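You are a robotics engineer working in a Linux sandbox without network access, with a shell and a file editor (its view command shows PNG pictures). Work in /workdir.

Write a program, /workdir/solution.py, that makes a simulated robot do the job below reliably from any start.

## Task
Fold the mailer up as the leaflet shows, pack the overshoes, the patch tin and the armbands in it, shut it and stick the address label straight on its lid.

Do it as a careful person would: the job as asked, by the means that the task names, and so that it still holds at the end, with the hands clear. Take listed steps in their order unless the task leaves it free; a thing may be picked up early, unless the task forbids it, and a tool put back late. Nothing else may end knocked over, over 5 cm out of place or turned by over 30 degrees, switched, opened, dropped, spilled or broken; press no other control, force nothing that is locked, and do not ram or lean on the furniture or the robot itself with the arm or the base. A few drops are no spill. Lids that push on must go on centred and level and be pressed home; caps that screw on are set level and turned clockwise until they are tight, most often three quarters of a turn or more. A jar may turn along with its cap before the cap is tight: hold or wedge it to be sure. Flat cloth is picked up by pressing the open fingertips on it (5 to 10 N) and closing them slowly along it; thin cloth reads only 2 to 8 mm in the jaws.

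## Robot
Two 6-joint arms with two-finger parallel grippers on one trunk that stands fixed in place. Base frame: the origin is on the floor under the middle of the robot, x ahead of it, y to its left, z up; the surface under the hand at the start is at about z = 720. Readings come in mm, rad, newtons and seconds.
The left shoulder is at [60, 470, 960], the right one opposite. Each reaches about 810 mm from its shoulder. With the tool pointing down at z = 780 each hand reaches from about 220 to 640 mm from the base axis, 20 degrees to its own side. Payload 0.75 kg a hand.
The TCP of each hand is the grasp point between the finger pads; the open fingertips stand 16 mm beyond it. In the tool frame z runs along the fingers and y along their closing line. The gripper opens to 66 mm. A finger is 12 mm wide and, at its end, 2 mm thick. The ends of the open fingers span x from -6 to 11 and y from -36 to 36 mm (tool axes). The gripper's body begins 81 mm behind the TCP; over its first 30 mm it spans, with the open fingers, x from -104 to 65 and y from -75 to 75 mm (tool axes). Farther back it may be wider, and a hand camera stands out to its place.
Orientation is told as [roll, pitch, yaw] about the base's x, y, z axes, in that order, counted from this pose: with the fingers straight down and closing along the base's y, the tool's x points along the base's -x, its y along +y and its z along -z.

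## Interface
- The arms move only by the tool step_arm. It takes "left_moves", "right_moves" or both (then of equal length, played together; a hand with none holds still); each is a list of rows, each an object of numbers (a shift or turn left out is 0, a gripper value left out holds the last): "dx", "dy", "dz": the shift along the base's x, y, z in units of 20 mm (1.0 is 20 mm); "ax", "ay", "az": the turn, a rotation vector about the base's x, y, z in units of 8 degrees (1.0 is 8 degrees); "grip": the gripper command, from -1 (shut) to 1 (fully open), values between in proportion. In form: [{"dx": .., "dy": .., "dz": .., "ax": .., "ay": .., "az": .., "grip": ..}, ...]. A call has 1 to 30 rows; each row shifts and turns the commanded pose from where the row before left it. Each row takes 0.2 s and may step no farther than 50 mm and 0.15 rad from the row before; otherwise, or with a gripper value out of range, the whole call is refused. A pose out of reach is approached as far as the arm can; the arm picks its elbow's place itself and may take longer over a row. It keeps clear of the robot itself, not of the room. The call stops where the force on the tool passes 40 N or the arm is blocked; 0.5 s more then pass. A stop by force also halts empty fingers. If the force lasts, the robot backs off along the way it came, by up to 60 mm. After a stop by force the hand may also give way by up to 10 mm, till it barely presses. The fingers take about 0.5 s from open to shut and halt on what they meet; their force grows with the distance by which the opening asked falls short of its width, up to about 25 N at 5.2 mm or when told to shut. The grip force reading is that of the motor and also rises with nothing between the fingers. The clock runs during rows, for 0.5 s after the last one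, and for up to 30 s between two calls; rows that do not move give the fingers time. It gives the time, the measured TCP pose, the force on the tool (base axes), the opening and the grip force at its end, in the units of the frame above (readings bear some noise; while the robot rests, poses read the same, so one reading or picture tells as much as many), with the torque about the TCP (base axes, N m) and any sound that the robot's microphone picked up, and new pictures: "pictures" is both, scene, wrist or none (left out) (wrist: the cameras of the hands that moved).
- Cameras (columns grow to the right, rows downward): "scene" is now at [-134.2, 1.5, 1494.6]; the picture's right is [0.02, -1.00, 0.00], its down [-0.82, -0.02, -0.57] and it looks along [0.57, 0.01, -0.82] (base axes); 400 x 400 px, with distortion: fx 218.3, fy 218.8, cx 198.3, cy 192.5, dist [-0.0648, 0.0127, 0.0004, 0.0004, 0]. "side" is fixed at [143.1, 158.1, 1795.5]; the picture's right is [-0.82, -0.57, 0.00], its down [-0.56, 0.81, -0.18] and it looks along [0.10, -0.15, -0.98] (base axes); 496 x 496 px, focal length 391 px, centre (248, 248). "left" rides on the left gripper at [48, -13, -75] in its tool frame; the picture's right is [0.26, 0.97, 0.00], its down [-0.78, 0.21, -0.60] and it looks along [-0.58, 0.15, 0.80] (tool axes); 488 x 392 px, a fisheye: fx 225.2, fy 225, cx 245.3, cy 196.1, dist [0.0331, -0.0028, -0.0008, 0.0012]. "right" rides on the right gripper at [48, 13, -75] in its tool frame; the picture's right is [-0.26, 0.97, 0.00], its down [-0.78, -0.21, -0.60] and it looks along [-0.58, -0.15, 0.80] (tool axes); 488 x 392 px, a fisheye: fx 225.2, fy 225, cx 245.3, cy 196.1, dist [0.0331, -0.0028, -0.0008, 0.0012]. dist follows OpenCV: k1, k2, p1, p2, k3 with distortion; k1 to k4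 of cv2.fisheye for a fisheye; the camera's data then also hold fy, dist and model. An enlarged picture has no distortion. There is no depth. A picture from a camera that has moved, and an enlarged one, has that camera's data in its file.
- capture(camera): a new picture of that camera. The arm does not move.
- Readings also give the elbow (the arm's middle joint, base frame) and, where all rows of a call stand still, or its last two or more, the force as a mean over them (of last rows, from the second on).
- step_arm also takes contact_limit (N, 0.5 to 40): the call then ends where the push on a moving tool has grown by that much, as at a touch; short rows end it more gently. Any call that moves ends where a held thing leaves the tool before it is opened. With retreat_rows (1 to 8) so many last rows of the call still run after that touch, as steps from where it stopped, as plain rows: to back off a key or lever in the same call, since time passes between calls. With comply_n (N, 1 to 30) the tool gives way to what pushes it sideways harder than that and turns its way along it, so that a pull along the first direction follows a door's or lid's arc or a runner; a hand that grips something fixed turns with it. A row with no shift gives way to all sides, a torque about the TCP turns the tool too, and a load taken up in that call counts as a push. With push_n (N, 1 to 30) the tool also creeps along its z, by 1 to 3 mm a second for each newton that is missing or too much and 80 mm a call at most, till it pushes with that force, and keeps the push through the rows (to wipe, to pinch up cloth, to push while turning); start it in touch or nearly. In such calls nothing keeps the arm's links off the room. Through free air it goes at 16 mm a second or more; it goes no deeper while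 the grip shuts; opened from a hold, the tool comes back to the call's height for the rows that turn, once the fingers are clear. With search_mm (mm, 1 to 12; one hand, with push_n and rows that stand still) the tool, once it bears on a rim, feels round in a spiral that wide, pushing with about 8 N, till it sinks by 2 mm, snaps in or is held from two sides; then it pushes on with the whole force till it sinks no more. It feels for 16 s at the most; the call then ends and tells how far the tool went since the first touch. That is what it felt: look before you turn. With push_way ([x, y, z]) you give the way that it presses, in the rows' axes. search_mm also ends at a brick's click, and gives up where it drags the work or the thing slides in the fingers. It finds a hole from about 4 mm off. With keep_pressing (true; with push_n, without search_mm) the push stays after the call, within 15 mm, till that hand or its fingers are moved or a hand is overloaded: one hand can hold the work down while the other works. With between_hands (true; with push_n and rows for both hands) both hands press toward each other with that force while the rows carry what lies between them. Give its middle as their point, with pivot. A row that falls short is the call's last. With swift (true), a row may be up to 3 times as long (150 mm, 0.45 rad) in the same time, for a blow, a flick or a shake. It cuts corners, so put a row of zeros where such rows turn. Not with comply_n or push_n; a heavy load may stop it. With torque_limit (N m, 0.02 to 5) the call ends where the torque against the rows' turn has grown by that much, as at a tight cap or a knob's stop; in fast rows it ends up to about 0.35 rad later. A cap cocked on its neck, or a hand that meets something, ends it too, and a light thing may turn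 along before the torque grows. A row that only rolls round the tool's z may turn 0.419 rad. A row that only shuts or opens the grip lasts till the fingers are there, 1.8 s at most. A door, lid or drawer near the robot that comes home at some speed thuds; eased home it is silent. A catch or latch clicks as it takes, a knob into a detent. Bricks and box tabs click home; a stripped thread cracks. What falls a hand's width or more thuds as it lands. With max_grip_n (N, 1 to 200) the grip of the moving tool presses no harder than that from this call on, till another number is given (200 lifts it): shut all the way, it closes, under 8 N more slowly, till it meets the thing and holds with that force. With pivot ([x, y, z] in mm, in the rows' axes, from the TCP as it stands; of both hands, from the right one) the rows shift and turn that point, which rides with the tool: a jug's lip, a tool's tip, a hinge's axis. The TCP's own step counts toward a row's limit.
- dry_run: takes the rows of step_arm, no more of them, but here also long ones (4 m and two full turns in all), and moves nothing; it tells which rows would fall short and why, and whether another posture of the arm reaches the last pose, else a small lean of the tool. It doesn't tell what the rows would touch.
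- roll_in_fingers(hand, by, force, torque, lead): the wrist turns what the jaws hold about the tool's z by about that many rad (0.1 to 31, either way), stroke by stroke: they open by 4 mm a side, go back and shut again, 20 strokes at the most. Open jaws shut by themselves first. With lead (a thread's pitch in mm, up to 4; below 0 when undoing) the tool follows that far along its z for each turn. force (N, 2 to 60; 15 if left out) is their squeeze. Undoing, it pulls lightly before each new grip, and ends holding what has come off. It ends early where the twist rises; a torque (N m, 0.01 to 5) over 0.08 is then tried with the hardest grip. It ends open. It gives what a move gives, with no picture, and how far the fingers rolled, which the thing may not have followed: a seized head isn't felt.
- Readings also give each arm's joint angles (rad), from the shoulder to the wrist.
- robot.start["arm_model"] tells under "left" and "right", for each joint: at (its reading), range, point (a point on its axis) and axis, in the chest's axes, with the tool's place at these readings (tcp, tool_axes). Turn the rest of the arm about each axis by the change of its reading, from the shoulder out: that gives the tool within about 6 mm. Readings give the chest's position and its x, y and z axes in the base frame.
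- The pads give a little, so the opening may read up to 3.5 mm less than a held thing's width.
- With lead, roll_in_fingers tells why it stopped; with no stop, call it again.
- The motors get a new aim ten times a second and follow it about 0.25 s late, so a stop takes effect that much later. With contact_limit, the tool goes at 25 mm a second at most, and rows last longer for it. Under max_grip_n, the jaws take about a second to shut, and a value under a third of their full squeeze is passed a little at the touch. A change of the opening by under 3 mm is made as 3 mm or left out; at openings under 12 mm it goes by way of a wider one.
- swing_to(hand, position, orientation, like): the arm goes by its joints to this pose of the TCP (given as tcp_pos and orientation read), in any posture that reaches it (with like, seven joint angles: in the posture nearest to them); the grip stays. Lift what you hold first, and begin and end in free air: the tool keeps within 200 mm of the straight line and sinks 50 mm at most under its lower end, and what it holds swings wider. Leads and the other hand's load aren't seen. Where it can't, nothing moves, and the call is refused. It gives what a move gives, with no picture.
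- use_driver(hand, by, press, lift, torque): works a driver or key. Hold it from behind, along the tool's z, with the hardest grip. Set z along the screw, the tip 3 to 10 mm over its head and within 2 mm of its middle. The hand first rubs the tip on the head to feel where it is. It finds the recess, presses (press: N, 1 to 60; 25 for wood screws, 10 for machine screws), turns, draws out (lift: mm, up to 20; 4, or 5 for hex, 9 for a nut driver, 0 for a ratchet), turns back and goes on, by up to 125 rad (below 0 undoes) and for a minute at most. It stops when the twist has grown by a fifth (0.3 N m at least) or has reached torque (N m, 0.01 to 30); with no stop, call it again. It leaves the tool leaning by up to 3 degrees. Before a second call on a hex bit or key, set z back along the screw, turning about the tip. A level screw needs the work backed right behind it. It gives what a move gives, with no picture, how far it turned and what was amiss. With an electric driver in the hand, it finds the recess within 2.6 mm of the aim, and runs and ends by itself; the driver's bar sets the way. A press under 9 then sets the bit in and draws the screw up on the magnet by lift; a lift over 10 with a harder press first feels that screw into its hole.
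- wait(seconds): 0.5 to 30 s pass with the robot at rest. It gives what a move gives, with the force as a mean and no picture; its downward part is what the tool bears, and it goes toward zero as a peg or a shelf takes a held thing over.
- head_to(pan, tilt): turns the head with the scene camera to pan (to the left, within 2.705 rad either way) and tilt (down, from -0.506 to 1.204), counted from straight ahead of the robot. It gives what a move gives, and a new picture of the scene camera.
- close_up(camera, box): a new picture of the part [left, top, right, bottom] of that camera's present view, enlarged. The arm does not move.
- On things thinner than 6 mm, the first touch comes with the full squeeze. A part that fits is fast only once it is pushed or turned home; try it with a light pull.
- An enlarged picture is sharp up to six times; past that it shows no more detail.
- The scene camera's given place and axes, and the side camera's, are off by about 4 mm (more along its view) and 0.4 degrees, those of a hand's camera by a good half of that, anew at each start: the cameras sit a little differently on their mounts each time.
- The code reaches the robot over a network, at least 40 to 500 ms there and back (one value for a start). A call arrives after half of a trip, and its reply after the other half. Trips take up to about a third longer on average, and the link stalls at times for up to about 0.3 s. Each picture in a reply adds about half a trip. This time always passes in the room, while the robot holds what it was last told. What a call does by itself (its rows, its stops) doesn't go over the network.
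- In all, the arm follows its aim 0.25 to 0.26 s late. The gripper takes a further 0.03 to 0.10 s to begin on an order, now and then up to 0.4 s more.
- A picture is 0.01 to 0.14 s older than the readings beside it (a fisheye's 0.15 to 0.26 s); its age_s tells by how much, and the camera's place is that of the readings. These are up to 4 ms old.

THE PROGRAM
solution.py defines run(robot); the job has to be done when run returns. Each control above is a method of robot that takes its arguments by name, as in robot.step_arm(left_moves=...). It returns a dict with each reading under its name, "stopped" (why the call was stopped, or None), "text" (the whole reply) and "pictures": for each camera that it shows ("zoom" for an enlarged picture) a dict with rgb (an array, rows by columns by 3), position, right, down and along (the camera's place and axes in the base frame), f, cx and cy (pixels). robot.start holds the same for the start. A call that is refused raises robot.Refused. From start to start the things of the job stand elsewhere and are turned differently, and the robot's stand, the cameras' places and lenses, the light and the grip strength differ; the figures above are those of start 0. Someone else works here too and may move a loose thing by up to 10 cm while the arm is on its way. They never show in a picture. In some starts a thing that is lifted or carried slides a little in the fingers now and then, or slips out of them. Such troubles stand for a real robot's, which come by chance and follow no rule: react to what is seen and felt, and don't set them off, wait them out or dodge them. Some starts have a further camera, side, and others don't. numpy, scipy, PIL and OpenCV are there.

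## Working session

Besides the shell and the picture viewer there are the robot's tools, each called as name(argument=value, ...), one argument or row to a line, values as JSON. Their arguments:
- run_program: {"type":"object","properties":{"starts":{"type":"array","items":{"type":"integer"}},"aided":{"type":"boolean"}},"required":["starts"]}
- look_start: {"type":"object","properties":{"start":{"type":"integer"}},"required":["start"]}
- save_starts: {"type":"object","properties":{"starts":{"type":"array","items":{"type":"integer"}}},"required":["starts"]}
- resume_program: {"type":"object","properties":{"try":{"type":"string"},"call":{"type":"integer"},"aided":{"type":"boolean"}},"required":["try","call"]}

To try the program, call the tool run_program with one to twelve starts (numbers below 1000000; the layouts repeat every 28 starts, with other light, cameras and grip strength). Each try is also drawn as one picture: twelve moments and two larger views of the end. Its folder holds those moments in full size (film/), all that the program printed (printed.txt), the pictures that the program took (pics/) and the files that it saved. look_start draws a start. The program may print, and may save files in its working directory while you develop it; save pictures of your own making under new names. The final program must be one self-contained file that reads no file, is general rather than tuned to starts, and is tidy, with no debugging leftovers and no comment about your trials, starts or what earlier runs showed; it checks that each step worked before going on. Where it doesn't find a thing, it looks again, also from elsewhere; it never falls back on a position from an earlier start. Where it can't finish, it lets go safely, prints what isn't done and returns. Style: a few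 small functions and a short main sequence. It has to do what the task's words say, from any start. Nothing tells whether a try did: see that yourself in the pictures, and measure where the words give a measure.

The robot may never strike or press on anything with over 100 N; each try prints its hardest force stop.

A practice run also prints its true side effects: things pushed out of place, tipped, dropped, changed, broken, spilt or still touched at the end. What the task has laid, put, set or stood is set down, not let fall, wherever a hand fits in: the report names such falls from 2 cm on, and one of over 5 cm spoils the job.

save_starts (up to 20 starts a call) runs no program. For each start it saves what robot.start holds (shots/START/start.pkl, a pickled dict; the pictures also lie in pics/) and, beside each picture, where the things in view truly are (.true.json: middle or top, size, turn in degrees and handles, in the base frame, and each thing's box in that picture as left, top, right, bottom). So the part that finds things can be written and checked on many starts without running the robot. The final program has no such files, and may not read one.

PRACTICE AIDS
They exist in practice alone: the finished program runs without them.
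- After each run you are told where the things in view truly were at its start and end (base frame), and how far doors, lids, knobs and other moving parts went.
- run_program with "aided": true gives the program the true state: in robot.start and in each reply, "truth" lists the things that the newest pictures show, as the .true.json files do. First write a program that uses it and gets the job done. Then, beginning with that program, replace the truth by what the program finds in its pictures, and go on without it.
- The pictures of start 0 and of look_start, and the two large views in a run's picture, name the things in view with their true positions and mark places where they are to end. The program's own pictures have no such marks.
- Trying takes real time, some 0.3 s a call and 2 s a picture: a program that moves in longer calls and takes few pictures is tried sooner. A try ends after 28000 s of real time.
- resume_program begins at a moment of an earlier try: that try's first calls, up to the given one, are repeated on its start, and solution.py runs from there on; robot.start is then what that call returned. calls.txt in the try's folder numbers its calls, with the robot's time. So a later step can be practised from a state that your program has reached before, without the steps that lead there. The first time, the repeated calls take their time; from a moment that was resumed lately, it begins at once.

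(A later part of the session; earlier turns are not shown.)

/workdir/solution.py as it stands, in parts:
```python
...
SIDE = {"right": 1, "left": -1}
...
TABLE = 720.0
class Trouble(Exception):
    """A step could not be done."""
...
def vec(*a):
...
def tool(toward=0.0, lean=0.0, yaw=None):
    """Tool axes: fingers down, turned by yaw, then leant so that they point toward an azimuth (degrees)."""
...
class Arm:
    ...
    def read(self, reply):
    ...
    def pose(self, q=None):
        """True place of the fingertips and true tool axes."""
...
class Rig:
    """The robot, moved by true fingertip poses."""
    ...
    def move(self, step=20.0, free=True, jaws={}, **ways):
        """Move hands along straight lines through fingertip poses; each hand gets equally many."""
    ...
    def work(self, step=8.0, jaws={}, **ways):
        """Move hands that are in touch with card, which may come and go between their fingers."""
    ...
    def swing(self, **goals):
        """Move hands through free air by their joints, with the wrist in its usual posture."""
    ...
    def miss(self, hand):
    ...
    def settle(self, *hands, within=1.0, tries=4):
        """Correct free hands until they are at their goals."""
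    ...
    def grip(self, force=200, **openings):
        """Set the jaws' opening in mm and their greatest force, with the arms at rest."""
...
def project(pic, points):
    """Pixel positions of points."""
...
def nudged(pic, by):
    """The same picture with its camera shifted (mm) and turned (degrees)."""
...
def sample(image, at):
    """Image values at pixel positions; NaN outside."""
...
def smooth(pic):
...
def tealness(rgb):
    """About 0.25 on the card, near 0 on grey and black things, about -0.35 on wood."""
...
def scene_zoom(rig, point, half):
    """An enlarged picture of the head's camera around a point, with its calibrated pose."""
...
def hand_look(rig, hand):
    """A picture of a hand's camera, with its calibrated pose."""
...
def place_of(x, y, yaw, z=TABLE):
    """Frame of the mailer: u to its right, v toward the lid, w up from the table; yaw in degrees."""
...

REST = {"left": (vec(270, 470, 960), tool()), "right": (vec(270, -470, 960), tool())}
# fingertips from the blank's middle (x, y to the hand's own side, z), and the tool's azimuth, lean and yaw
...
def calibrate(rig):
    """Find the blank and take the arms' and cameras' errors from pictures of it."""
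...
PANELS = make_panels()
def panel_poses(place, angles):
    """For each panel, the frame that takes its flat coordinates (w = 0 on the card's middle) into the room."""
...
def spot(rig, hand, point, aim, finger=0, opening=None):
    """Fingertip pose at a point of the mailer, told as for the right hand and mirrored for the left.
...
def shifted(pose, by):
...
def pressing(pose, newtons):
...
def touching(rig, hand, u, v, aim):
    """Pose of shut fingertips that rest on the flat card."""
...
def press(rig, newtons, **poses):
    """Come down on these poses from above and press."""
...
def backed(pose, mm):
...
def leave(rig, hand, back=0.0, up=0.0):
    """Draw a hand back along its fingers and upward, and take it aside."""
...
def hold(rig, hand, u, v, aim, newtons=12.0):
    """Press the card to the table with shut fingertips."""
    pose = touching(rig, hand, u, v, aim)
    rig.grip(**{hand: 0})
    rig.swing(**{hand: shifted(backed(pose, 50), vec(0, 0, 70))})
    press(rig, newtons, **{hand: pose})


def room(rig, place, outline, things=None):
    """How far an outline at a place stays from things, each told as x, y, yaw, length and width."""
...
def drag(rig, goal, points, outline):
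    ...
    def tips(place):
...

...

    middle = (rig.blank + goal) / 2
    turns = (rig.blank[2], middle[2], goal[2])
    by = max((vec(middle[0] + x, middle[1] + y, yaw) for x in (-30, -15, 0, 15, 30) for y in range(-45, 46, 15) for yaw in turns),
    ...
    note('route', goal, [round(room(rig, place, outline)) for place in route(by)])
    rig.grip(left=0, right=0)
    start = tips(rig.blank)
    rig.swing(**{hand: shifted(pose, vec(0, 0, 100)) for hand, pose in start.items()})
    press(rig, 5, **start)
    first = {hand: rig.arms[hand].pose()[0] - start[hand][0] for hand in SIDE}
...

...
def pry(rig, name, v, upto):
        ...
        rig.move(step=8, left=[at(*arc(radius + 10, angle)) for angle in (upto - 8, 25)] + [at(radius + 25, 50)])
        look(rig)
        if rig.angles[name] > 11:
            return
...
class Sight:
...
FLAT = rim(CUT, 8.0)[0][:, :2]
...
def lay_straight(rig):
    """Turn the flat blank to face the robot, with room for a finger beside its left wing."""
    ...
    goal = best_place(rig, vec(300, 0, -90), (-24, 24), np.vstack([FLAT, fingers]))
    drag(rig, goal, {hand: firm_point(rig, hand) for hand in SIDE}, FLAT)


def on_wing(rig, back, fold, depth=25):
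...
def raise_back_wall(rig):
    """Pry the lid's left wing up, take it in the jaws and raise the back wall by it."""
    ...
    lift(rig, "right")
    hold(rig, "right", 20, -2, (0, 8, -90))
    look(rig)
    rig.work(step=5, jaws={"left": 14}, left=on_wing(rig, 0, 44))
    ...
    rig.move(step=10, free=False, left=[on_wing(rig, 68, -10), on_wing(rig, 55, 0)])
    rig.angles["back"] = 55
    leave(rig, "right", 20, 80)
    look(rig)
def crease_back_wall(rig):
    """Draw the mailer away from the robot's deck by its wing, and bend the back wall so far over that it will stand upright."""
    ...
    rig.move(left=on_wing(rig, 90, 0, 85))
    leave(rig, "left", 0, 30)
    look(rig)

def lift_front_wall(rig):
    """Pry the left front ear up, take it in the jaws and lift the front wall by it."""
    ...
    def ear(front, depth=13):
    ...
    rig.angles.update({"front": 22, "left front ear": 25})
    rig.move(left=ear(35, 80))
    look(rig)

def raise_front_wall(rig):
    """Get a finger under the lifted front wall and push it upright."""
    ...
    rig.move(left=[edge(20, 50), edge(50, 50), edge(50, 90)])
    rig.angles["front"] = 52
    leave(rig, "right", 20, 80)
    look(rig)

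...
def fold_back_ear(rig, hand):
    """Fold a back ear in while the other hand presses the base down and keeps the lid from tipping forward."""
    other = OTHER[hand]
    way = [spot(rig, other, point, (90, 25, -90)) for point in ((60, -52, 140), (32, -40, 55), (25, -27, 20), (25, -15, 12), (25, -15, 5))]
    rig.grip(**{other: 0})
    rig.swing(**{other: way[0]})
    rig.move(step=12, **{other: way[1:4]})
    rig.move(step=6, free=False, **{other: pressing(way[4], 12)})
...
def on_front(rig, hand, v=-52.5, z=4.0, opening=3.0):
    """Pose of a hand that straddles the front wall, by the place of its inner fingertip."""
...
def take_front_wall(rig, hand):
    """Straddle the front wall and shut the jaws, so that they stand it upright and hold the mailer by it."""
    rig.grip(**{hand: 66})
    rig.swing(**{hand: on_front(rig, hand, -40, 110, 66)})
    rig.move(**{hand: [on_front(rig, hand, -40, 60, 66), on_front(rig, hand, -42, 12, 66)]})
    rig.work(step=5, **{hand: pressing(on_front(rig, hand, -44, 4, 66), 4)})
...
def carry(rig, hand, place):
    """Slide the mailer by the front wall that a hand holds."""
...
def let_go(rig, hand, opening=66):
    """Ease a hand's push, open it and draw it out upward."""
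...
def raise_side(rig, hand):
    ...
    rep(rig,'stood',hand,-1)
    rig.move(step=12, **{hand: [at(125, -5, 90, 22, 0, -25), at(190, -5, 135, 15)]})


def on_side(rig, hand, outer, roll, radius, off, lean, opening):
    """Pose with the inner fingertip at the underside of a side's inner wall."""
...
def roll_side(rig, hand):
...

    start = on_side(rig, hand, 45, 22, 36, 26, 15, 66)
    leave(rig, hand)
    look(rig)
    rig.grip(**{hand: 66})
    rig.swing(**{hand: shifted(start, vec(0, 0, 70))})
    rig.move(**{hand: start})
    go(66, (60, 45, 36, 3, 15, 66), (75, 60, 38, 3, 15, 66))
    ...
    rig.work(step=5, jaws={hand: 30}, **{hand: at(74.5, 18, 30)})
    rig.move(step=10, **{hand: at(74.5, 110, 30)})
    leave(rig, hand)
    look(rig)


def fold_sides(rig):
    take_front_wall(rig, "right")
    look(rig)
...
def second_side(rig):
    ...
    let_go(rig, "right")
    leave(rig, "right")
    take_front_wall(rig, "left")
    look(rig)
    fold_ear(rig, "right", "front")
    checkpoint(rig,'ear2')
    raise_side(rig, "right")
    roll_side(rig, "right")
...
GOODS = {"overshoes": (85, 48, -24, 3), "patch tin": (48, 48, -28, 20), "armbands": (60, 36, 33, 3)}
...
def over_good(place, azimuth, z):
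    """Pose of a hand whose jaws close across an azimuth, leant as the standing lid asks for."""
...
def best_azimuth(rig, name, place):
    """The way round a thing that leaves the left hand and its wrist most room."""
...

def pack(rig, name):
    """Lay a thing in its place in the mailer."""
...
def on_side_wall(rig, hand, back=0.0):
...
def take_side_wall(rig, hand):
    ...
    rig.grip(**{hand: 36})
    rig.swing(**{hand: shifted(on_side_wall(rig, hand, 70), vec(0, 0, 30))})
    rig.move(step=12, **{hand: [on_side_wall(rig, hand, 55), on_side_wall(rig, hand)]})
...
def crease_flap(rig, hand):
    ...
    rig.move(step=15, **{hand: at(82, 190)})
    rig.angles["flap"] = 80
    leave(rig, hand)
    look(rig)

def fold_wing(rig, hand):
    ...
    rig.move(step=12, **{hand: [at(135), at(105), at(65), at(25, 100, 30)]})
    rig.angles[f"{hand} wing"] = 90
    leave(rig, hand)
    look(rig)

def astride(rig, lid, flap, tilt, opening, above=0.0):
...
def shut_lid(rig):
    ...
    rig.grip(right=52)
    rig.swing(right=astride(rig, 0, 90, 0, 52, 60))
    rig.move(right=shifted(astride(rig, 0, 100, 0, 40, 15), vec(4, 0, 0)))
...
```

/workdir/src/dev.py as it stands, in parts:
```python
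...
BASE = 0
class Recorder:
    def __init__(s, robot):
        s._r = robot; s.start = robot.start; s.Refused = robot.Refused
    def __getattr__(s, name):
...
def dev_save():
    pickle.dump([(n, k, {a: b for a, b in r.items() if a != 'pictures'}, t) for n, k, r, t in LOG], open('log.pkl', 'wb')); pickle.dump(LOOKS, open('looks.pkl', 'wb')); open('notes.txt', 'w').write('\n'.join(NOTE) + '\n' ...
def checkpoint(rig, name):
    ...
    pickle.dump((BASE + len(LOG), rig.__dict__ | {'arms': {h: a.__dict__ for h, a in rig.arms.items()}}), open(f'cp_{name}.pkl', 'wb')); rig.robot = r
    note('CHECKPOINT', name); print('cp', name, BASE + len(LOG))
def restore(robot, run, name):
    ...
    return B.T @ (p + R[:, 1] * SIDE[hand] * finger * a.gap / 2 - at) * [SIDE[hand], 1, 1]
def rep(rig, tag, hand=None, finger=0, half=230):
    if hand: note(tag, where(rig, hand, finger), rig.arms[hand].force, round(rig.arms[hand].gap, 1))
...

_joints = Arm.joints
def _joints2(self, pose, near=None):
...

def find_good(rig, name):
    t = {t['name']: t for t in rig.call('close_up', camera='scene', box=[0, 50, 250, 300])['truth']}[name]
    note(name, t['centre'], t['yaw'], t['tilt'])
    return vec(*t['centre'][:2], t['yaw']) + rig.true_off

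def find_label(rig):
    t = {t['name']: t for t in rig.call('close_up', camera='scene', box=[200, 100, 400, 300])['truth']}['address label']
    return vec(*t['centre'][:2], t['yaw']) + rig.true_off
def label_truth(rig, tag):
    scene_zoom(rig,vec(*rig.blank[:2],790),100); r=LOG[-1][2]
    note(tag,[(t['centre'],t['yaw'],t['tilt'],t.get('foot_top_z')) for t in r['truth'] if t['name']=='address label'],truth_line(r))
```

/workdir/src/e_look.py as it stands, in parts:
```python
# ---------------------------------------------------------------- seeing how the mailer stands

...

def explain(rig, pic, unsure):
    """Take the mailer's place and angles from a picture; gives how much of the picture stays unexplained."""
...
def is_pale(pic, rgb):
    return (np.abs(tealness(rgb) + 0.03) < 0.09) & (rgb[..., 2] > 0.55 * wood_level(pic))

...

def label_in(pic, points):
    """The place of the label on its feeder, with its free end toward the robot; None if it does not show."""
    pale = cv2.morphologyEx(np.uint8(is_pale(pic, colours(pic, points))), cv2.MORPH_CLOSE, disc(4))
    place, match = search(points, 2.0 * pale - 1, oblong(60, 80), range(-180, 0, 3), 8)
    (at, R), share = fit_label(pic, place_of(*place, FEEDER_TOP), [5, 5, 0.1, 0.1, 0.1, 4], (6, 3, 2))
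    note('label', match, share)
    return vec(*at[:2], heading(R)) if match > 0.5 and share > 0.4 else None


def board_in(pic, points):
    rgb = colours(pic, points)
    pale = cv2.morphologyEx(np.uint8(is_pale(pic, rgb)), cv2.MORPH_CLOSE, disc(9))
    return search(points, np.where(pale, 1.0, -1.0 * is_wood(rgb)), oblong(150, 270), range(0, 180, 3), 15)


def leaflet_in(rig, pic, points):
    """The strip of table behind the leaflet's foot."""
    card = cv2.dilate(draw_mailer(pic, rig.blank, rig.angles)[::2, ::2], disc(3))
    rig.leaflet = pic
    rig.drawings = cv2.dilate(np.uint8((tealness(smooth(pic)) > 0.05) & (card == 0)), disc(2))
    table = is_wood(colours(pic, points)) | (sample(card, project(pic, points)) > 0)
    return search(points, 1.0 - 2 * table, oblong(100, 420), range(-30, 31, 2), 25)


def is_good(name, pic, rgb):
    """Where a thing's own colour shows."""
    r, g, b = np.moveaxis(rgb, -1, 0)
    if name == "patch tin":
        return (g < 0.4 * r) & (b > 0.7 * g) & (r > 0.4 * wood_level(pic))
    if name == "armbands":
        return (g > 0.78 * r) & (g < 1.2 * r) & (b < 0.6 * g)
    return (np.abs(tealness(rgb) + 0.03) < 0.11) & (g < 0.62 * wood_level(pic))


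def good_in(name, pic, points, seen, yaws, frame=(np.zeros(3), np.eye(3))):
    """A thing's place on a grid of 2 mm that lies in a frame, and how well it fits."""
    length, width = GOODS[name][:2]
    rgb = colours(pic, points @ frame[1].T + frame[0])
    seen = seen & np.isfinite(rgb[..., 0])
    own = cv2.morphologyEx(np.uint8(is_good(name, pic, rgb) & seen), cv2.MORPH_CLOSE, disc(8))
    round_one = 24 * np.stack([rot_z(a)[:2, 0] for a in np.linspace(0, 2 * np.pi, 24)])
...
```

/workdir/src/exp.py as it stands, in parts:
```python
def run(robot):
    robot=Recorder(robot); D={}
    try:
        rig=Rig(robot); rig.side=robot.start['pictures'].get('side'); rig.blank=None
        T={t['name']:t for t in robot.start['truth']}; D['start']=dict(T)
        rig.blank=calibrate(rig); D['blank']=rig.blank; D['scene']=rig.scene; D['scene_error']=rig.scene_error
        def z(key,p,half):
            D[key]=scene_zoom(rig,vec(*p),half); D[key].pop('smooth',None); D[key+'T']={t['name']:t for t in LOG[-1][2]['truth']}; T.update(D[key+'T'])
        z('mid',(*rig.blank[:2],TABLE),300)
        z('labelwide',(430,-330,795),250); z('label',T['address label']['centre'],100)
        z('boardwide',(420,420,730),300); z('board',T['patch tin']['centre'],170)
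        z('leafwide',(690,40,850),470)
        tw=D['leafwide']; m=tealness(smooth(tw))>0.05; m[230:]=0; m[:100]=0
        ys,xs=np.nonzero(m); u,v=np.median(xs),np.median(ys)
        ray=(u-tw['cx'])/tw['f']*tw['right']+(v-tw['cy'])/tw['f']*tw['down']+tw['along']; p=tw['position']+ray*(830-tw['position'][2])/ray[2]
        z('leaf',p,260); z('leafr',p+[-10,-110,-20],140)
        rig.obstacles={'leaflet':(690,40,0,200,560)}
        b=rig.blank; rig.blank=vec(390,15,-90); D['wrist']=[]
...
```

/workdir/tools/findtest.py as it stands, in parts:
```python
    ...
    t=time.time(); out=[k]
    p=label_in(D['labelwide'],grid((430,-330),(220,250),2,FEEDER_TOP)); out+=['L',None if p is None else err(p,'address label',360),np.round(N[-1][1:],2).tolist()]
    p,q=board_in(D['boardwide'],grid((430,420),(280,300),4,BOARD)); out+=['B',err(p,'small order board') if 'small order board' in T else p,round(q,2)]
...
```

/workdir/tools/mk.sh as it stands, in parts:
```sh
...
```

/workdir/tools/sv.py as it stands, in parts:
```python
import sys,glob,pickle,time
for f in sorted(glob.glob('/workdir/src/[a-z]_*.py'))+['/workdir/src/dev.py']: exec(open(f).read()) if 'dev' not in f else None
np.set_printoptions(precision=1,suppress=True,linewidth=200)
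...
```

View /tmp/m.png

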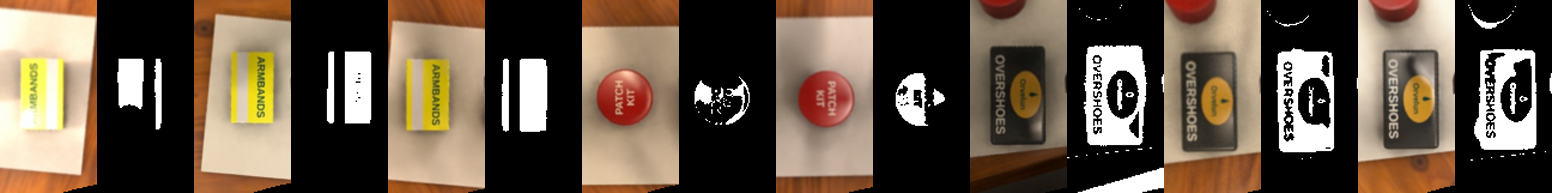

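```bash
cd /workdir && cat > /tmp/ed.py <<'E'
def sub(f,*pairs):
    p=f'/workdir/src/{f}.py'; s=open(p).read()
    for a,b in zip(pairs[::2],pairs[1::2]):
        assert s.count(a)==1,(f,a,s.count(a)); s=s.replace(a,b)
    open(p,'w').write(s)
def cut(f,a,b,new):
    p=f'/workdir/src/{f}.py'; s=open(p).read(); i=s.index(a); j=s.index(b,i+1) if b else len(s)
    open(p,'w').write(s[:i]+new+s[j:])
E
cp /tmp/ed.py tools/ed.py; python3 - <<'E'
exec(open('/workdir/tools/ed.py').read())
sub('c_vis','vec(270, 470, 960)','vec(255, 540, 960)','vec(270, -470, 960)','vec(255, -540, 960)')
sub('e_look','0.55 * wood_level(pic))','0.75 * wood_level(pic))','(g < 0.4 * r) & (b > 0.7 * g) & (r > 0.4 * wood_level(pic))','(g < 0.68 * r) & (b > 0.72 * g) & (r > 0.4 * wood_level(pic))',
 '(g > 0.78 * r) & (g < 1.2 * r) & (b < 0.6 * g)','(g > 0.8 * r) & (g < 1.2 * r) & (b < 0.72 * g)','g < 0.62 * wood','g < 0.58 * wood')
cut('e_look','def explain(','# ------','''def explain(rig, pic, unsure, reach):
    """Take the mailer's place, within a reach, and its angles from a picture; gives how much of it stays unexplained."""
    loose = ("lid", "flap") if is_tray(rig) else [name for name in ("back", "front") if rig.angles.get(name, 0) > 5]
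    names = list(unsure) + [name for name in loose if name not in unsure]
    sight = Sight(rig, pic, names)
    shifts = [np.r_[x, y, yaw, [0] * len(names)] for x in range(-reach, reach + 1, 24) for y in range(-reach, reach + 1, 24)
              for yaw in range(-reach // 4, reach // 4 + 1, 10)]
    nearest = min(sight.guess + shifts, key=lambda x: sight.cost(x, 10))
    fits = []
    for x, levels in ((sight.guess, ()), (sight.guess, (8, 5)), (nearest, (20, 20, 10, 10, 5))):
        x = sight.refine(x, levels, 3)
        for k in range(len(unsure)):
            x = sight.scan(x, 3 + k)
        fits.append(sight.refine(x, (4, 2, 2), len(x)))
    x = sight.refine(min(fits, key=sight.cost), (1,), len(x))
    rig.blank, rig.angles = x[:3], {**rig.angles, **dict(zip(names, x[3:]))}
    return sight.cost(x)


def mailer_picture(rig, margin):
    """An enlarged picture of the head's camera with all of the mailer in it."""
    poses = panel_poses(place_of(*rig.blank), rig.angles)
    points = np.vstack([np.array(PANELS[name][3]) @ R[:, :2].T + p for name, (p, R) in poses.items()])
    low, high = points.min(0), points.max(0)
    return scene_zoom(rig, (low + high) / 2, max(high - low) / 2 + margin)


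def look(rig, *unsure):
    """See where the mailer is and how far these creases are folded; gives how far it is from where it was taken to be."""
    before = rig.blank
    for reach in (0, 120, 0):
        last = rig.blank
        doubt = explain(rig, mailer_picture(rig, 45 + reach), unsure, reach)
        seen(rig, last, doubt, unsure)
        if doubt < 250 and np.linalg.norm(rig.blank - last) < 30:
            break
    return np.linalg.norm((rig.blank - before) * [1, 1, 2])


def approach(rig, poses):
    """Swing hands to poses that go with the mailer, and anew if it has been moved meanwhile."""
    for _ in range(4):
        rig.swing(**poses())
        if look(rig) < 15:
            return
    raise Trouble("the mailer does not keep still")


''')
cut('e_look','def label_in(','def is_good(','''def label_in(pic, points):
    """The place of the label on its feeder, with its free end toward the robot; None if it does not show."""
    pale = cv2.morphologyEx(np.uint8(is_pale(pic, colours(pic, points))), cv2.MORPH_CLOSE, disc(4))
    place, match = search(points, 2.0 * pale - 1, oblong(60, 80), range(-180, 0, 3), 8)
    (at, R), share = fit_label(pic, place_of(*place, FEEDER_TOP), [5, 5, 0.1, 0.1, 0.1, 4], (6, 3, 2))
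    note('label', place, match, share)
    return vec(*at[:2], heading(R)) if match > 0.6 and share > 0.6 else None


def views_of(rig, hand, middle, half):
    """Pictures of a part of the table: from the head, then from two places of a hand."""
    yield scene_zoom(rig, middle, half)
    for aside in (70, -70):
        rig.grip(**{hand: 66})
        rig.swing(**{hand: (middle + [-50, aside, 190], tool(0, 0, 0))})
        pic = hand_look(rig, hand)
        rig.swing(**{hand: REST[hand]})
        yield pic


def find_label(rig):
    middle = vec(420, -330, FEEDER_TOP)
    for pic in views_of(rig, "right", middle, 290):
        place = label_in(pic, grid(middle, (230, 280), 2, FEEDER_TOP))
        if place is not None:
            return place
    raise Trouble("the label is not to be seen")


def find_board(rig):
    middle = vec(430, 420, BOARD)
    pic, points = scene_zoom(rig, middle, 330), grid(middle, (280, 320), 4, BOARD)
    rgb = colours(pic, points)
    pale = cv2.morphologyEx(np.uint8(is_pale(pic, rgb)), cv2.MORPH_CLOSE, disc(9))
    return search(points, np.where(pale, 1.0, -1.0 * is_wood(rgb)), oblong(150, 270), range(0, 180, 3), 15)[0]


def find_leaflet(rig):
    """The middle of the strip of table behind the leaflet's foot; notes where its drawings show."""
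    pic, points = scene_zoom(rig, vec(690, 40, 850), 470), grid((660, 40), (170, 480), 5, TABLE)
    card = cv2.dilate(draw_mailer(pic, rig.blank, rig.angles)[::2, ::2], disc(3))
    rig.leaflet, rig.drawings = pic, cv2.dilate(np.uint8((tealness(smooth(pic)) > 0.05) & (card == 0)), disc(2))
    table = is_wood(colours(pic, points)) | (sample(card, project(pic, points)) > 0)
    return search(points, 1.0 - 2 * table, oblong(100, 420), range(-30, 31, 2), 25)[0]


def find_obstacles(rig):
    """What the mailer and the hands have to keep clear of, each as x, y, yaw, length and width."""
    label = find_label(rig)
    at, B = place_of(*label)
    rig.obstacles = {"leaflet": (*find_leaflet(rig), 100, 420), "board": (*find_board(rig), 150, 270), "label": (*label, 60, 80),
                     "feeder": (*(at + 43 * B[:, 1])[:2], label[2], 120, 118)}
    note(rig.obstacles)


''')
open('/workdir/src/e_look.py','a').write('''

def find_good(rig, name):
    middle = vec(420, 300, BOARD + 8)
    points = grid(middle, (270, 390), 2, middle[2])
    for pic in views_of(rig, "left", middle, 400):
        seen = "model" in pic or over_deck(pic, points)
        place, match = good_in(name, pic, points, seen, range(0, 180, 6))
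        note('found', name, place, round(match, 2))
        if match > 0.27:
            return place
    raise Trouble(f"the {name} is not to be seen")


def good_at_hand(rig, name, top):
    """The place of a thing whose top is at a height, as the left hand sees it between its fingers; None if it is not there."""
    arm = rig.arms["left"]
    pic = hand_look(rig, "left")
    p, R = arm.pose()
    at, B = place_of(*p[:2], heading(R), top)
    place, match = good_in(name, pic, grid((0, 0), (90, arm.gap / 2 + 7), 2, 0), True, range(-20, 21, 2), (at, B))
    note('at hand', name, place, round(match, 2)); WRIST.append((name, pic, (at, B), arm.gap, place))
    return np.r_[(at + B @ vec(*place[:2], 0))[:2], heading(R) + place[2]] if match > 0.4 else None
''')
cut('h_pack','def pack(',None,'''def pick(rig, name):
    """Take a thing by its sides with the left hand."""
    rig.swing(left=REST["left"])
    place = find_good(rig, name)
    floor = BOARD if room(rig, place, vec((0, 0)), [rig.obstacles["board"]]) < 0 else TABLE
    azimuth = best_azimuth(rig, name, place)
    rig.grip(left=66)
    rig.swing(left=over_good(place, azimuth, floor + 110))
    rig.move(left=over_good(place, azimuth, floor + 50))
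    place = good_at_hand(rig, name, floor + 16)
    if place is None:
        raise Trouble(f"the {name} is not where it was")
    azimuth += 0 if name == "patch tin" else (place[2] - azimuth + 90) % 180 - 90
    rig.move(left=over_good(place, azimuth, floor + 28))
    rig.settle("left", within=2)
    rig.move(step=8, left=over_good(place, azimuth, floor + 4))
    rig.grip(left=0)
    note('grasp', azimuth, rig.miss('left'), rig.arms['left'].gap)
    if abs(rig.arms["left"].gap + 1.5 - GOODS[name][1]) > 4:
        raise Trouble(f"the {name} is not held well")
    rig.move(step=10, left=over_good(place, azimuth, floor + 110))


def lay(rig, name):
    """Lay the thing that the left hand holds in its place in the mailer."""
    _, width, left, floor = GOODS[name]

    def inside(u, v, z):
        return spot(rig, "left", (u, v, z), (0, 11, 180))

    rig.swing(left=inside(260, -30, 125))
    look(rig)
    good_at_hand(rig, name, rig.arms["left"].pose()[0][2] + 12)
    rig.move(step=15, left=[inside(150, -30, 110), inside(left, -20, 95), inside(left, 0, 70)])
    rig.settle("left", within=2)
    good_at_hand(rig, name, rig.arms["left"].pose()[0][2] + 12)
    rig.move(step=10, left=inside(left, 2, floor + 16))
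    rig.work(step=4, left=pressing(inside(left, 2, floor + 4), 3))
    rep(rig,'laid','left')
    rig.work(left=rig.arms["left"].pose())
    rig.grip(left=width + 8)
    rig.move(step=12, left=[inside(left, -2, floor + 25), inside(left, -20, 90), inside(150, -30, 110), inside(260, -30, 125)])


def pack(rig):
    carry(rig, "left", vec(390, 15, -90))
    let_go(rig, "left", 30)
    leave(rig, "left")
    rig.swing(right=REST["right"])
    look(rig)
    for name in GOODS:
        pick(rig, name)
        lay(rig, name)
    leave(rig, "left")
    look(rig)
''')
sub('d_box','''    pose = touching(rig, hand, u, v, aim)
    rig.grip(**{hand: 0})
    rig.swing(**{hand: shifted(backed(pose, 50), vec(0, 0, 70))})
    press(rig, newtons, **{hand: pose})
''','''    rig.grip(**{hand: 0})
    approach(rig, lambda: {hand: shifted(backed(touching(rig, hand, u, v, aim), 50), vec(0, 0, 70))})
    press(rig, newtons, **{hand: touching(rig, hand, u, v, aim)})
''','''    middle = (rig.blank + goal) / 2
''','''    rig.grip(left=0, right=0)
    approach(rig, lambda: {hand: shifted(pose, vec(0, 0, 100)) for hand, pose in tips(rig.blank).items()})
    middle = (rig.blank + goal) / 2
''','''    rig.grip(left=0, right=0)
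    start = tips(rig.blank)
    rig.swing(**{hand: shifted(pose, vec(0, 0, 100)) for hand, pose in start.items()})
''','''    start = tips(rig.blank)
''','''        look(rig)
        if rig.angles[name]''','''        look(rig, name)
        if rig.angles[name]''')
sub('f_fold','''for hand in SIDE}, FLAT)
''','''for hand in SIDE}, FLAT)
    look(rig)
''','''    hold(rig, "right", 20, -2, (0, 8, -90))
    look(rig)''','''    rig.angles["left wing"] = 35
    hold(rig, "right", 20, -2, (0, 8, -90))
    look(rig)''','''    rig.angles["back"] = 55
''','''    rig.angles.update({"back": 55, "left wing": 0})
''','''    leave(rig, "left", 0, 30)
    look(rig)''','''    leave(rig, "left", 0, 30)
    look(rig, "back", "left wing")''','''    rig.move(left=ear(35, 80))
    look(rig)''','''    rig.move(left=ear(35, 80))
    look(rig, "front", "left front ear")''','''    rig.angles["front"] = 52
    leave(rig, "right", 20, 80)
    look(rig)''','''    rig.angles["front"] = 52
    leave(rig, "right", 20, 80)
    look(rig, "front")''','''] = 90
    look(rig)''','''] = 90
    look(rig, f"{hand} {wall} ear")''','''    way = [spot(rig, other, point, (90, 25, -90)) for point in ((60, -52, 140), (32, -40, 55), (25, -27, 20), (25, -15, 12), (25, -15, 5))]
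    rig.grip(**{other: 0})
    rig.swing(**{other: way[0]})
''','''    points, aim = ((60, -52, 140), (32, -40, 55), (25, -27, 20), (25, -15, 12), (25, -15, 5)), (90, 25, -90)
    rig.grip(**{other: 0})
    approach(rig, lambda: {other: spot(rig, other, points[0], aim)})
    way = [spot(rig, other, point, aim) for point in points]
''','''    rig.swing(**{hand: on_front(rig, hand, -40, 110, 66)})''','''    approach(rig, lambda: {hand: on_front(rig, hand, -40, 110, 66)})''')
sub('g_sides','''    rig.move(step=12, **{hand: [at(125, -5, 90, 22, 0, -25), at(190, -5, 135, 15)]})
''','''    rig.move(step=12, **{hand: [at(125, -5, 90, 22, 0, -25), at(190, -5, 135, 15)]})
    rig.angles.update({f"{hand} outer": 50, f"{hand} top": 20})
''','''    leave(rig, hand)
    look(rig)
    rig.grip(**{hand: 66})
    rig.swing(**{hand: shifted(start, vec(0, 0, 70))})
''','''    rig.grip(**{hand: 66})
    rig.swing(**{hand: shifted(start, vec(0, 0, 70))})
''','''    start = on_side(rig''','''    leave(rig, hand)
    look(rig, f"{hand} outer", f"{hand} top")
    start = on_side(rig''','''    rig.move(step=10, **{hand: at(74.5, 110, 30)})
    leave(rig, hand)
    look(rig)''','''    rig.move(step=10, **{hand: at(74.5, 110, 30)})
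    leave(rig, hand)
    note('clicks', rig.clicks, clicks)
    if rig.clicks < clicks - 1:
        raise Trouble('no click')
    rig.angles.update({f"{hand} {name}": 90 for name in ("outer", "top", "inner", "front ear", "back ear")}, back=90)
    look(rig)''')
sub('i_lid','''    rig.swing(**{hand: shifted(on_side_wall(rig, hand, 70), vec(0, 0, 30))})''','''    approach(rig, lambda: {hand: shifted(on_side_wall(rig, hand, 70), vec(0, 0, 30))})''',
'''    rig.angles["flap"] = 80
    leave(rig, hand)
    look(rig)''','''    rig.angles["flap"] = 80
    leave(rig, hand)
    look(rig, "flap")''','''wing"] = 90
    leave(rig, hand)
    look(rig)''','''wing"] = 90
    leave(rig, hand)
    look(rig, f"{hand} wing")''','''    rig.swing(right=astride(rig, 0, 90, 0, 52, 60))''','''    approach(rig, lambda: {"right": astride(rig, 0, 90, 0, 52, 60)})''',
'''    leave(rig, "right")
    look(rig)


def close''','''    leave(rig, "right")
    rig.angles.update({"lid": 90, "flap": 90, "left wing": 90, "right wing": 90})
    look(rig, "lid")


def close''')
cut('dev','def rep(','_joints = Arm','''AIDED = False; WRIST = []; LOOKS = []; REP = True
def true_now(r):
    T = {t['name']: t for t in r.get('truth') or []}
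    return T, {TRUE_NAMES[n[7:]]: t['now'] for n, t in T.items() if 'now' in t}
def rep(rig, tag, hand=None, finger=0, half=230):
    if hand: note(tag, where(rig, hand, finger), rig.arms[hand].force, round(rig.arms[hand].gap, 1))
    if AIDED and REP: scene_zoom(rig, vec(*rig.blank[:2], 770), 260); note('     ', truth_line(LOG[-1][2]))
def seen(rig, last, doubt, unsure):
    r = LOG[-1][2]; T, A = true_now(r); off = ''
    if 'mailer' in T:
        m = np.r_[T['mailer']['centre'][:2], T['mailer']['yaw']]
        if not hasattr(rig, 'true_off'): rig.true_off = rig.blank - m
        off = (rig.blank - m - rig.true_off).round()
        note('      ', truth_line(r))
    names = list(unsure) + [k for k in (('lid', 'flap') if is_tray(rig) else ('back', 'front')) if k not in unsure and (is_tray(rig) or rig.angles.get(k, 0) > 5)]
    note('SEE', caller().split('<')[-1].split(':')[0], rig.blank.round(), 'moved', (rig.blank - last).round(), 'err', off, 'doubt', round(doubt), *[f"{k}:{rig.angles[k]:.0f}/{A.get(k, '')}" for k in names])
    pic = nudged(r['pictures']['zoom'], rig.scene_error)
    LOOKS.append(dict(call=BASE + len(LOG), where=caller(), pic=pic, last=last, blank=rig.blank.copy(), angles=dict(rig.angles), true=A, unsure=unsure, doubt=doubt, off=off))

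''')
cut('dev','def find_good(','def label_truth','')
sub('dev',"pickle.dump(LOOKS, open('looks.pkl', 'wb'))","pickle.dump((LOOKS, WRIST), open('looks.pkl', 'wb'))","s._r = robot; s.start","global AIDED; AIDED = 'truth' in robot.start\n        s._r = robot; s.start",
"for t in r['truth'] if t['name']=='address label']","for t in r.get('truth') or [] if t['name']=='address label']")
open('/workdir/src/exp.py','w').write('''def run(robot):
    robot=Recorder(robot)
    try:
        rig=Rig(robot); rig.angles={}
        rig.blank=calibrate(rig); find_obstacles(rig); checkpoint(rig,'cal')
        lay_straight(rig); checkpoint(rig,'straight')
        raise_back_wall(rig); crease_back_wall(rig); checkpoint(rig,'back')
        lift_front_wall(rig); raise_front_wall(rig); checkpoint(rig,'front')
        fold_back_ear(rig,'left'); fold_back_ear(rig,'right'); checkpoint(rig,'ears')
        fold_sides(rig)
        pack(rig); checkpoint(rig,'packed')
        close_mailer(rig)
        rig.swing(right=REST['right'])
        take_label(rig); checkpoint(rig,'label'); stick_label(rig,20,1); print('DONE')
    except Exception as e: print(caller_of(e), repr(e)[:150]); note(traceback.format_exc())
    finally: dev_save()
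''')
sub('dev',"note('CHECKPOINT', name); print('cp', name, BASE + len(LOG))","note('CHECKPOINT', name)")
open('/workdir/src/dev.py','a').write('''def caller_of(e): return '>'.join(f'{f.name}:{f.lineno}' for f in [f for f in traceback.extract_tb(e.__traceback__) if f.name not in('move','swing','joints','<dictcomp>','<module>','one','play','work','_joints2')][-3:])
''')
E
grep -n "fold_back_ear" runs/077_start9/solution.py | tail -3; sed -n '/^def run/,$p' runs/077_start9/solution.py | tail -12; sh tools/mk.sh; sed -i 's/^    p,q=board_in.*$//; /leaflet_in/d; /leafwide/d; s/^sheet.*//; s/np.round(N\[-1\]\[1:\],2)/np.round(N[-1][2:],2)/' tools/findtest.py; python3 tools/findtest.py
```

```text
959:def fold_back_ear(rig, hand):
1310:        for h in SIDE: fold_back_ear(rig,h)
def run(robot):
    robot=Recorder(robot)
    try:
        rig=restore(robot,'064_start9','straight'); look(rig); find_obstacles(rig)
        raise_back_wall(rig); crease_back_wall(rig); checkpoint(rig,'back')
        lift_front_wall(rig); raise_front_wall(rig); checkpoint(rig,'front')
        for h in SIDE: fold_back_ear(rig,h)
        checkpoint(rig,'ears')
        fold_sides(rig)
    except Exception: print(traceback.format_exc()[-400:])
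    finally: dev_save()
1 L [1 3 0] [0.85, 1.0] o [-3  0  0] 0.68 p [0 3] 0.64 a [-1  1 27] 0.53 | o [-6  0  0] 0.7 p [-4  3] 0.73 a [-4  2  0] 0.65 0.2s
2 L [0 1 0] [0.81, 0.97] o [-2 -2 -2] 0.73 p [3 0] 0.64 a [ -7  -6 -11] 0.59 | o [-3 -2  0] 0.7 p [-2 -1] 0.79 a [-1  1  0] 0.8 0.2s
3 L [0 3 0] [0.81, 1.0] o [ 2  1 -2] 0.7 p [ 1 -1] 0.68 a [-13   7  85] 0.57 | o [ 2  0 -4] 0.74 p [ 0 -1] 0.8 a [0 0 1] 0.8 0.2s
4 L [0 2 0] [0.85, 1.0] o [-3 -1  3] 0.78 p [-1  0] 0.65 a [-6 -3  6] 0.53 | o [-4  1  0] 0.64 p [-2  1] 0.79 a [-1 -1  0] 0.8 0.2s
6 L [0 2 0] [0.84, 1.0] o [-2 -4 -6] 0.74 p [0 0] 0.68 a [-43 186  81] 0.63 | o [-3  0  0] 0.63 p [-2  1] 0.8 a [-2 -1  0] 0.8 0.2s
7 L [0 2 0] [0.84, 1.0] o [-1 -2  4] 0.76 p [2 0] 0.64 a [-1 -5 -9] 0.56 | o [1 2 0] 0.66 p [-1  2] 0.79 a [0 1 2] 0.79 0.2s
8 L [-3  2  0] [0.84, 1.0] o [ 1 -2  3] 0.74 p [6 0] 0.64 a [-2 -9 -2] 0.58 | o [0 0 0] 0.63 p [0 0] 0.76 a [ 1 -2  0] 0.7 0.2s
10 L [0 2 0] [0.85, 1.0] o [ 0 -2  2] 0.78 p [ 1 -1] 0.68 a [ 1  0 13] 0.63 | o [-3  0 -2] 0.64 p [-2 -1] 0.79 a [-2 -2  0] 0.77 0.2s
11 L [2 2 0] [0.85, 1.0] o [0 0 0] 0.72 p [0 1] 0.64 a [-13  -3   3] 0.6 | o [-3 -3  0] 0.69 p [-3  2] 0.8 a [-5  3  3] 0.72 0.2s
12 L [-4  1 -1] [0.84, 1.0] o [ 3 -2  0] 0.67 p [ 5 -1] 0.65 a [ 4 -3 -9] 0.56 | o [5 0 0] 0.68 p [ 3 -2] 0.72 a [ 4 -3  0] 0.65 0.2s
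13 L [-1  2  0] [0.85, 1.0] o [264 294  40] 0.48 p [ 0 -1] 0.7 a [-5 -2  3] 0.55 | o [-3 -1  0] 0.64 p [-1 -2] 0.78 a [-1  0  0] 0.8 0.2s
15 L [-2  1  0] [0.85, 1.0] o [ 0 -2 -1] 0.72 p [ 3 -2] 0.67 a [-141   91   66] 0.58 | o [-2 -4  0] 0.69 p [ 1 -2] 0.73 a [ 1 -2  0] 0.64 0.2s
20 L [3 3 0] [0.81, 1.0] o [ 0  0 -4] 0.72 p [-3  0] 0.65 a [-9 -5  3] 0.57 | o [-2  3  0] 0.63 p [-3  2] 0.74 a [-4  2  1] 0.79 0.2s
27 L [1 2 0] [0.83, 1.0] o [ 0 -3 -5] 0.64 p [ 0 -2] 0.69 a [ -2  -3 -10] 0.6 | o [-2  0  0] 0.68 p [-3  0] 0.79 a [-2  1  0] 0.8 0.2s
```

```bash
cd /workdir && sed -i 's/(g > 0.8 \* r) & (g < 1.2 \* r) & (b < 0.72 \* g)/(g > 0.9 * r) \& (g < 1.2 * r) \& (b < 0.7 * g)/' src/e_look.py; sed -i "s/fold_back_ear(rig,'left'); fold_back_ear(rig,'right')/fold_back_ear(rig,'right'); fold_back_ear(rig,'left')/" src/exp.py; sh tools/mk.sh; python3 tools/findtest.py | sed 's/L .* p \[\(.*\) | o.* a/\1 | a/'; python3 -m pyflakes solution.py 2>/dev/null | head
```

```text
1 0 3] 0.64 a [ -3   1 -13] 0.56 | a [-7  1  0] 0.66 0.2s
2 3 0] 0.64 a [ 1 -2 -7] 0.32 | a [ -5   6 -10] 0.18 0.2s
3  1 -1] 0.68 a [-5 -5  1] 0.57 | a [0 0 1] 0.8 0.2s
4 -1  0] 0.65 a [4 3 2] 0.78 | a [ -5  -1 -10] 0.54 0.2s
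6 0 0] 0.68 a [ 3  0 -3] 0.66 | a [-5  0 -2] 0.78 0.2s
7 2 0] 0.64 a [-1 -3 -9] 0.58 | a [0 1 2] 0.78 0.2s
8 6 0] 0.64 a [ 8 -1  2] 0.36 | a [ 2 -5 10] 0.23 0.2s
10  1 -1] 0.68 a [ 5  2 -3] 0.8 | a [-1  0 -2] 0.79 0.2s
11 0 1] 0.64 a [-1  3  7] 0.62 | a [-5  3  3] 0.72 0.2s
12  5 -1] 0.65 a [ 4 -3 -9] 0.58 | a [ 4 -3  0] 0.64 0.2s
13  0 -1] 0.7 a [-1  4 15] 0.2 | a [-2 -2  0] 0.79 0.2s
15  3 -2] 0.67 a [ 5 -1  2] 0.75 | a [-6  1 10] 0.16 0.2s
20 -3  0] 0.65 a [-5 -3 15] 0.46 | a [-5 -1 -9] 0.34 0.2s
27  0 -2] 0.69 a [ -2  -3 -10] 0.63 | a [-6  0 10] 0.52 0.2s
```

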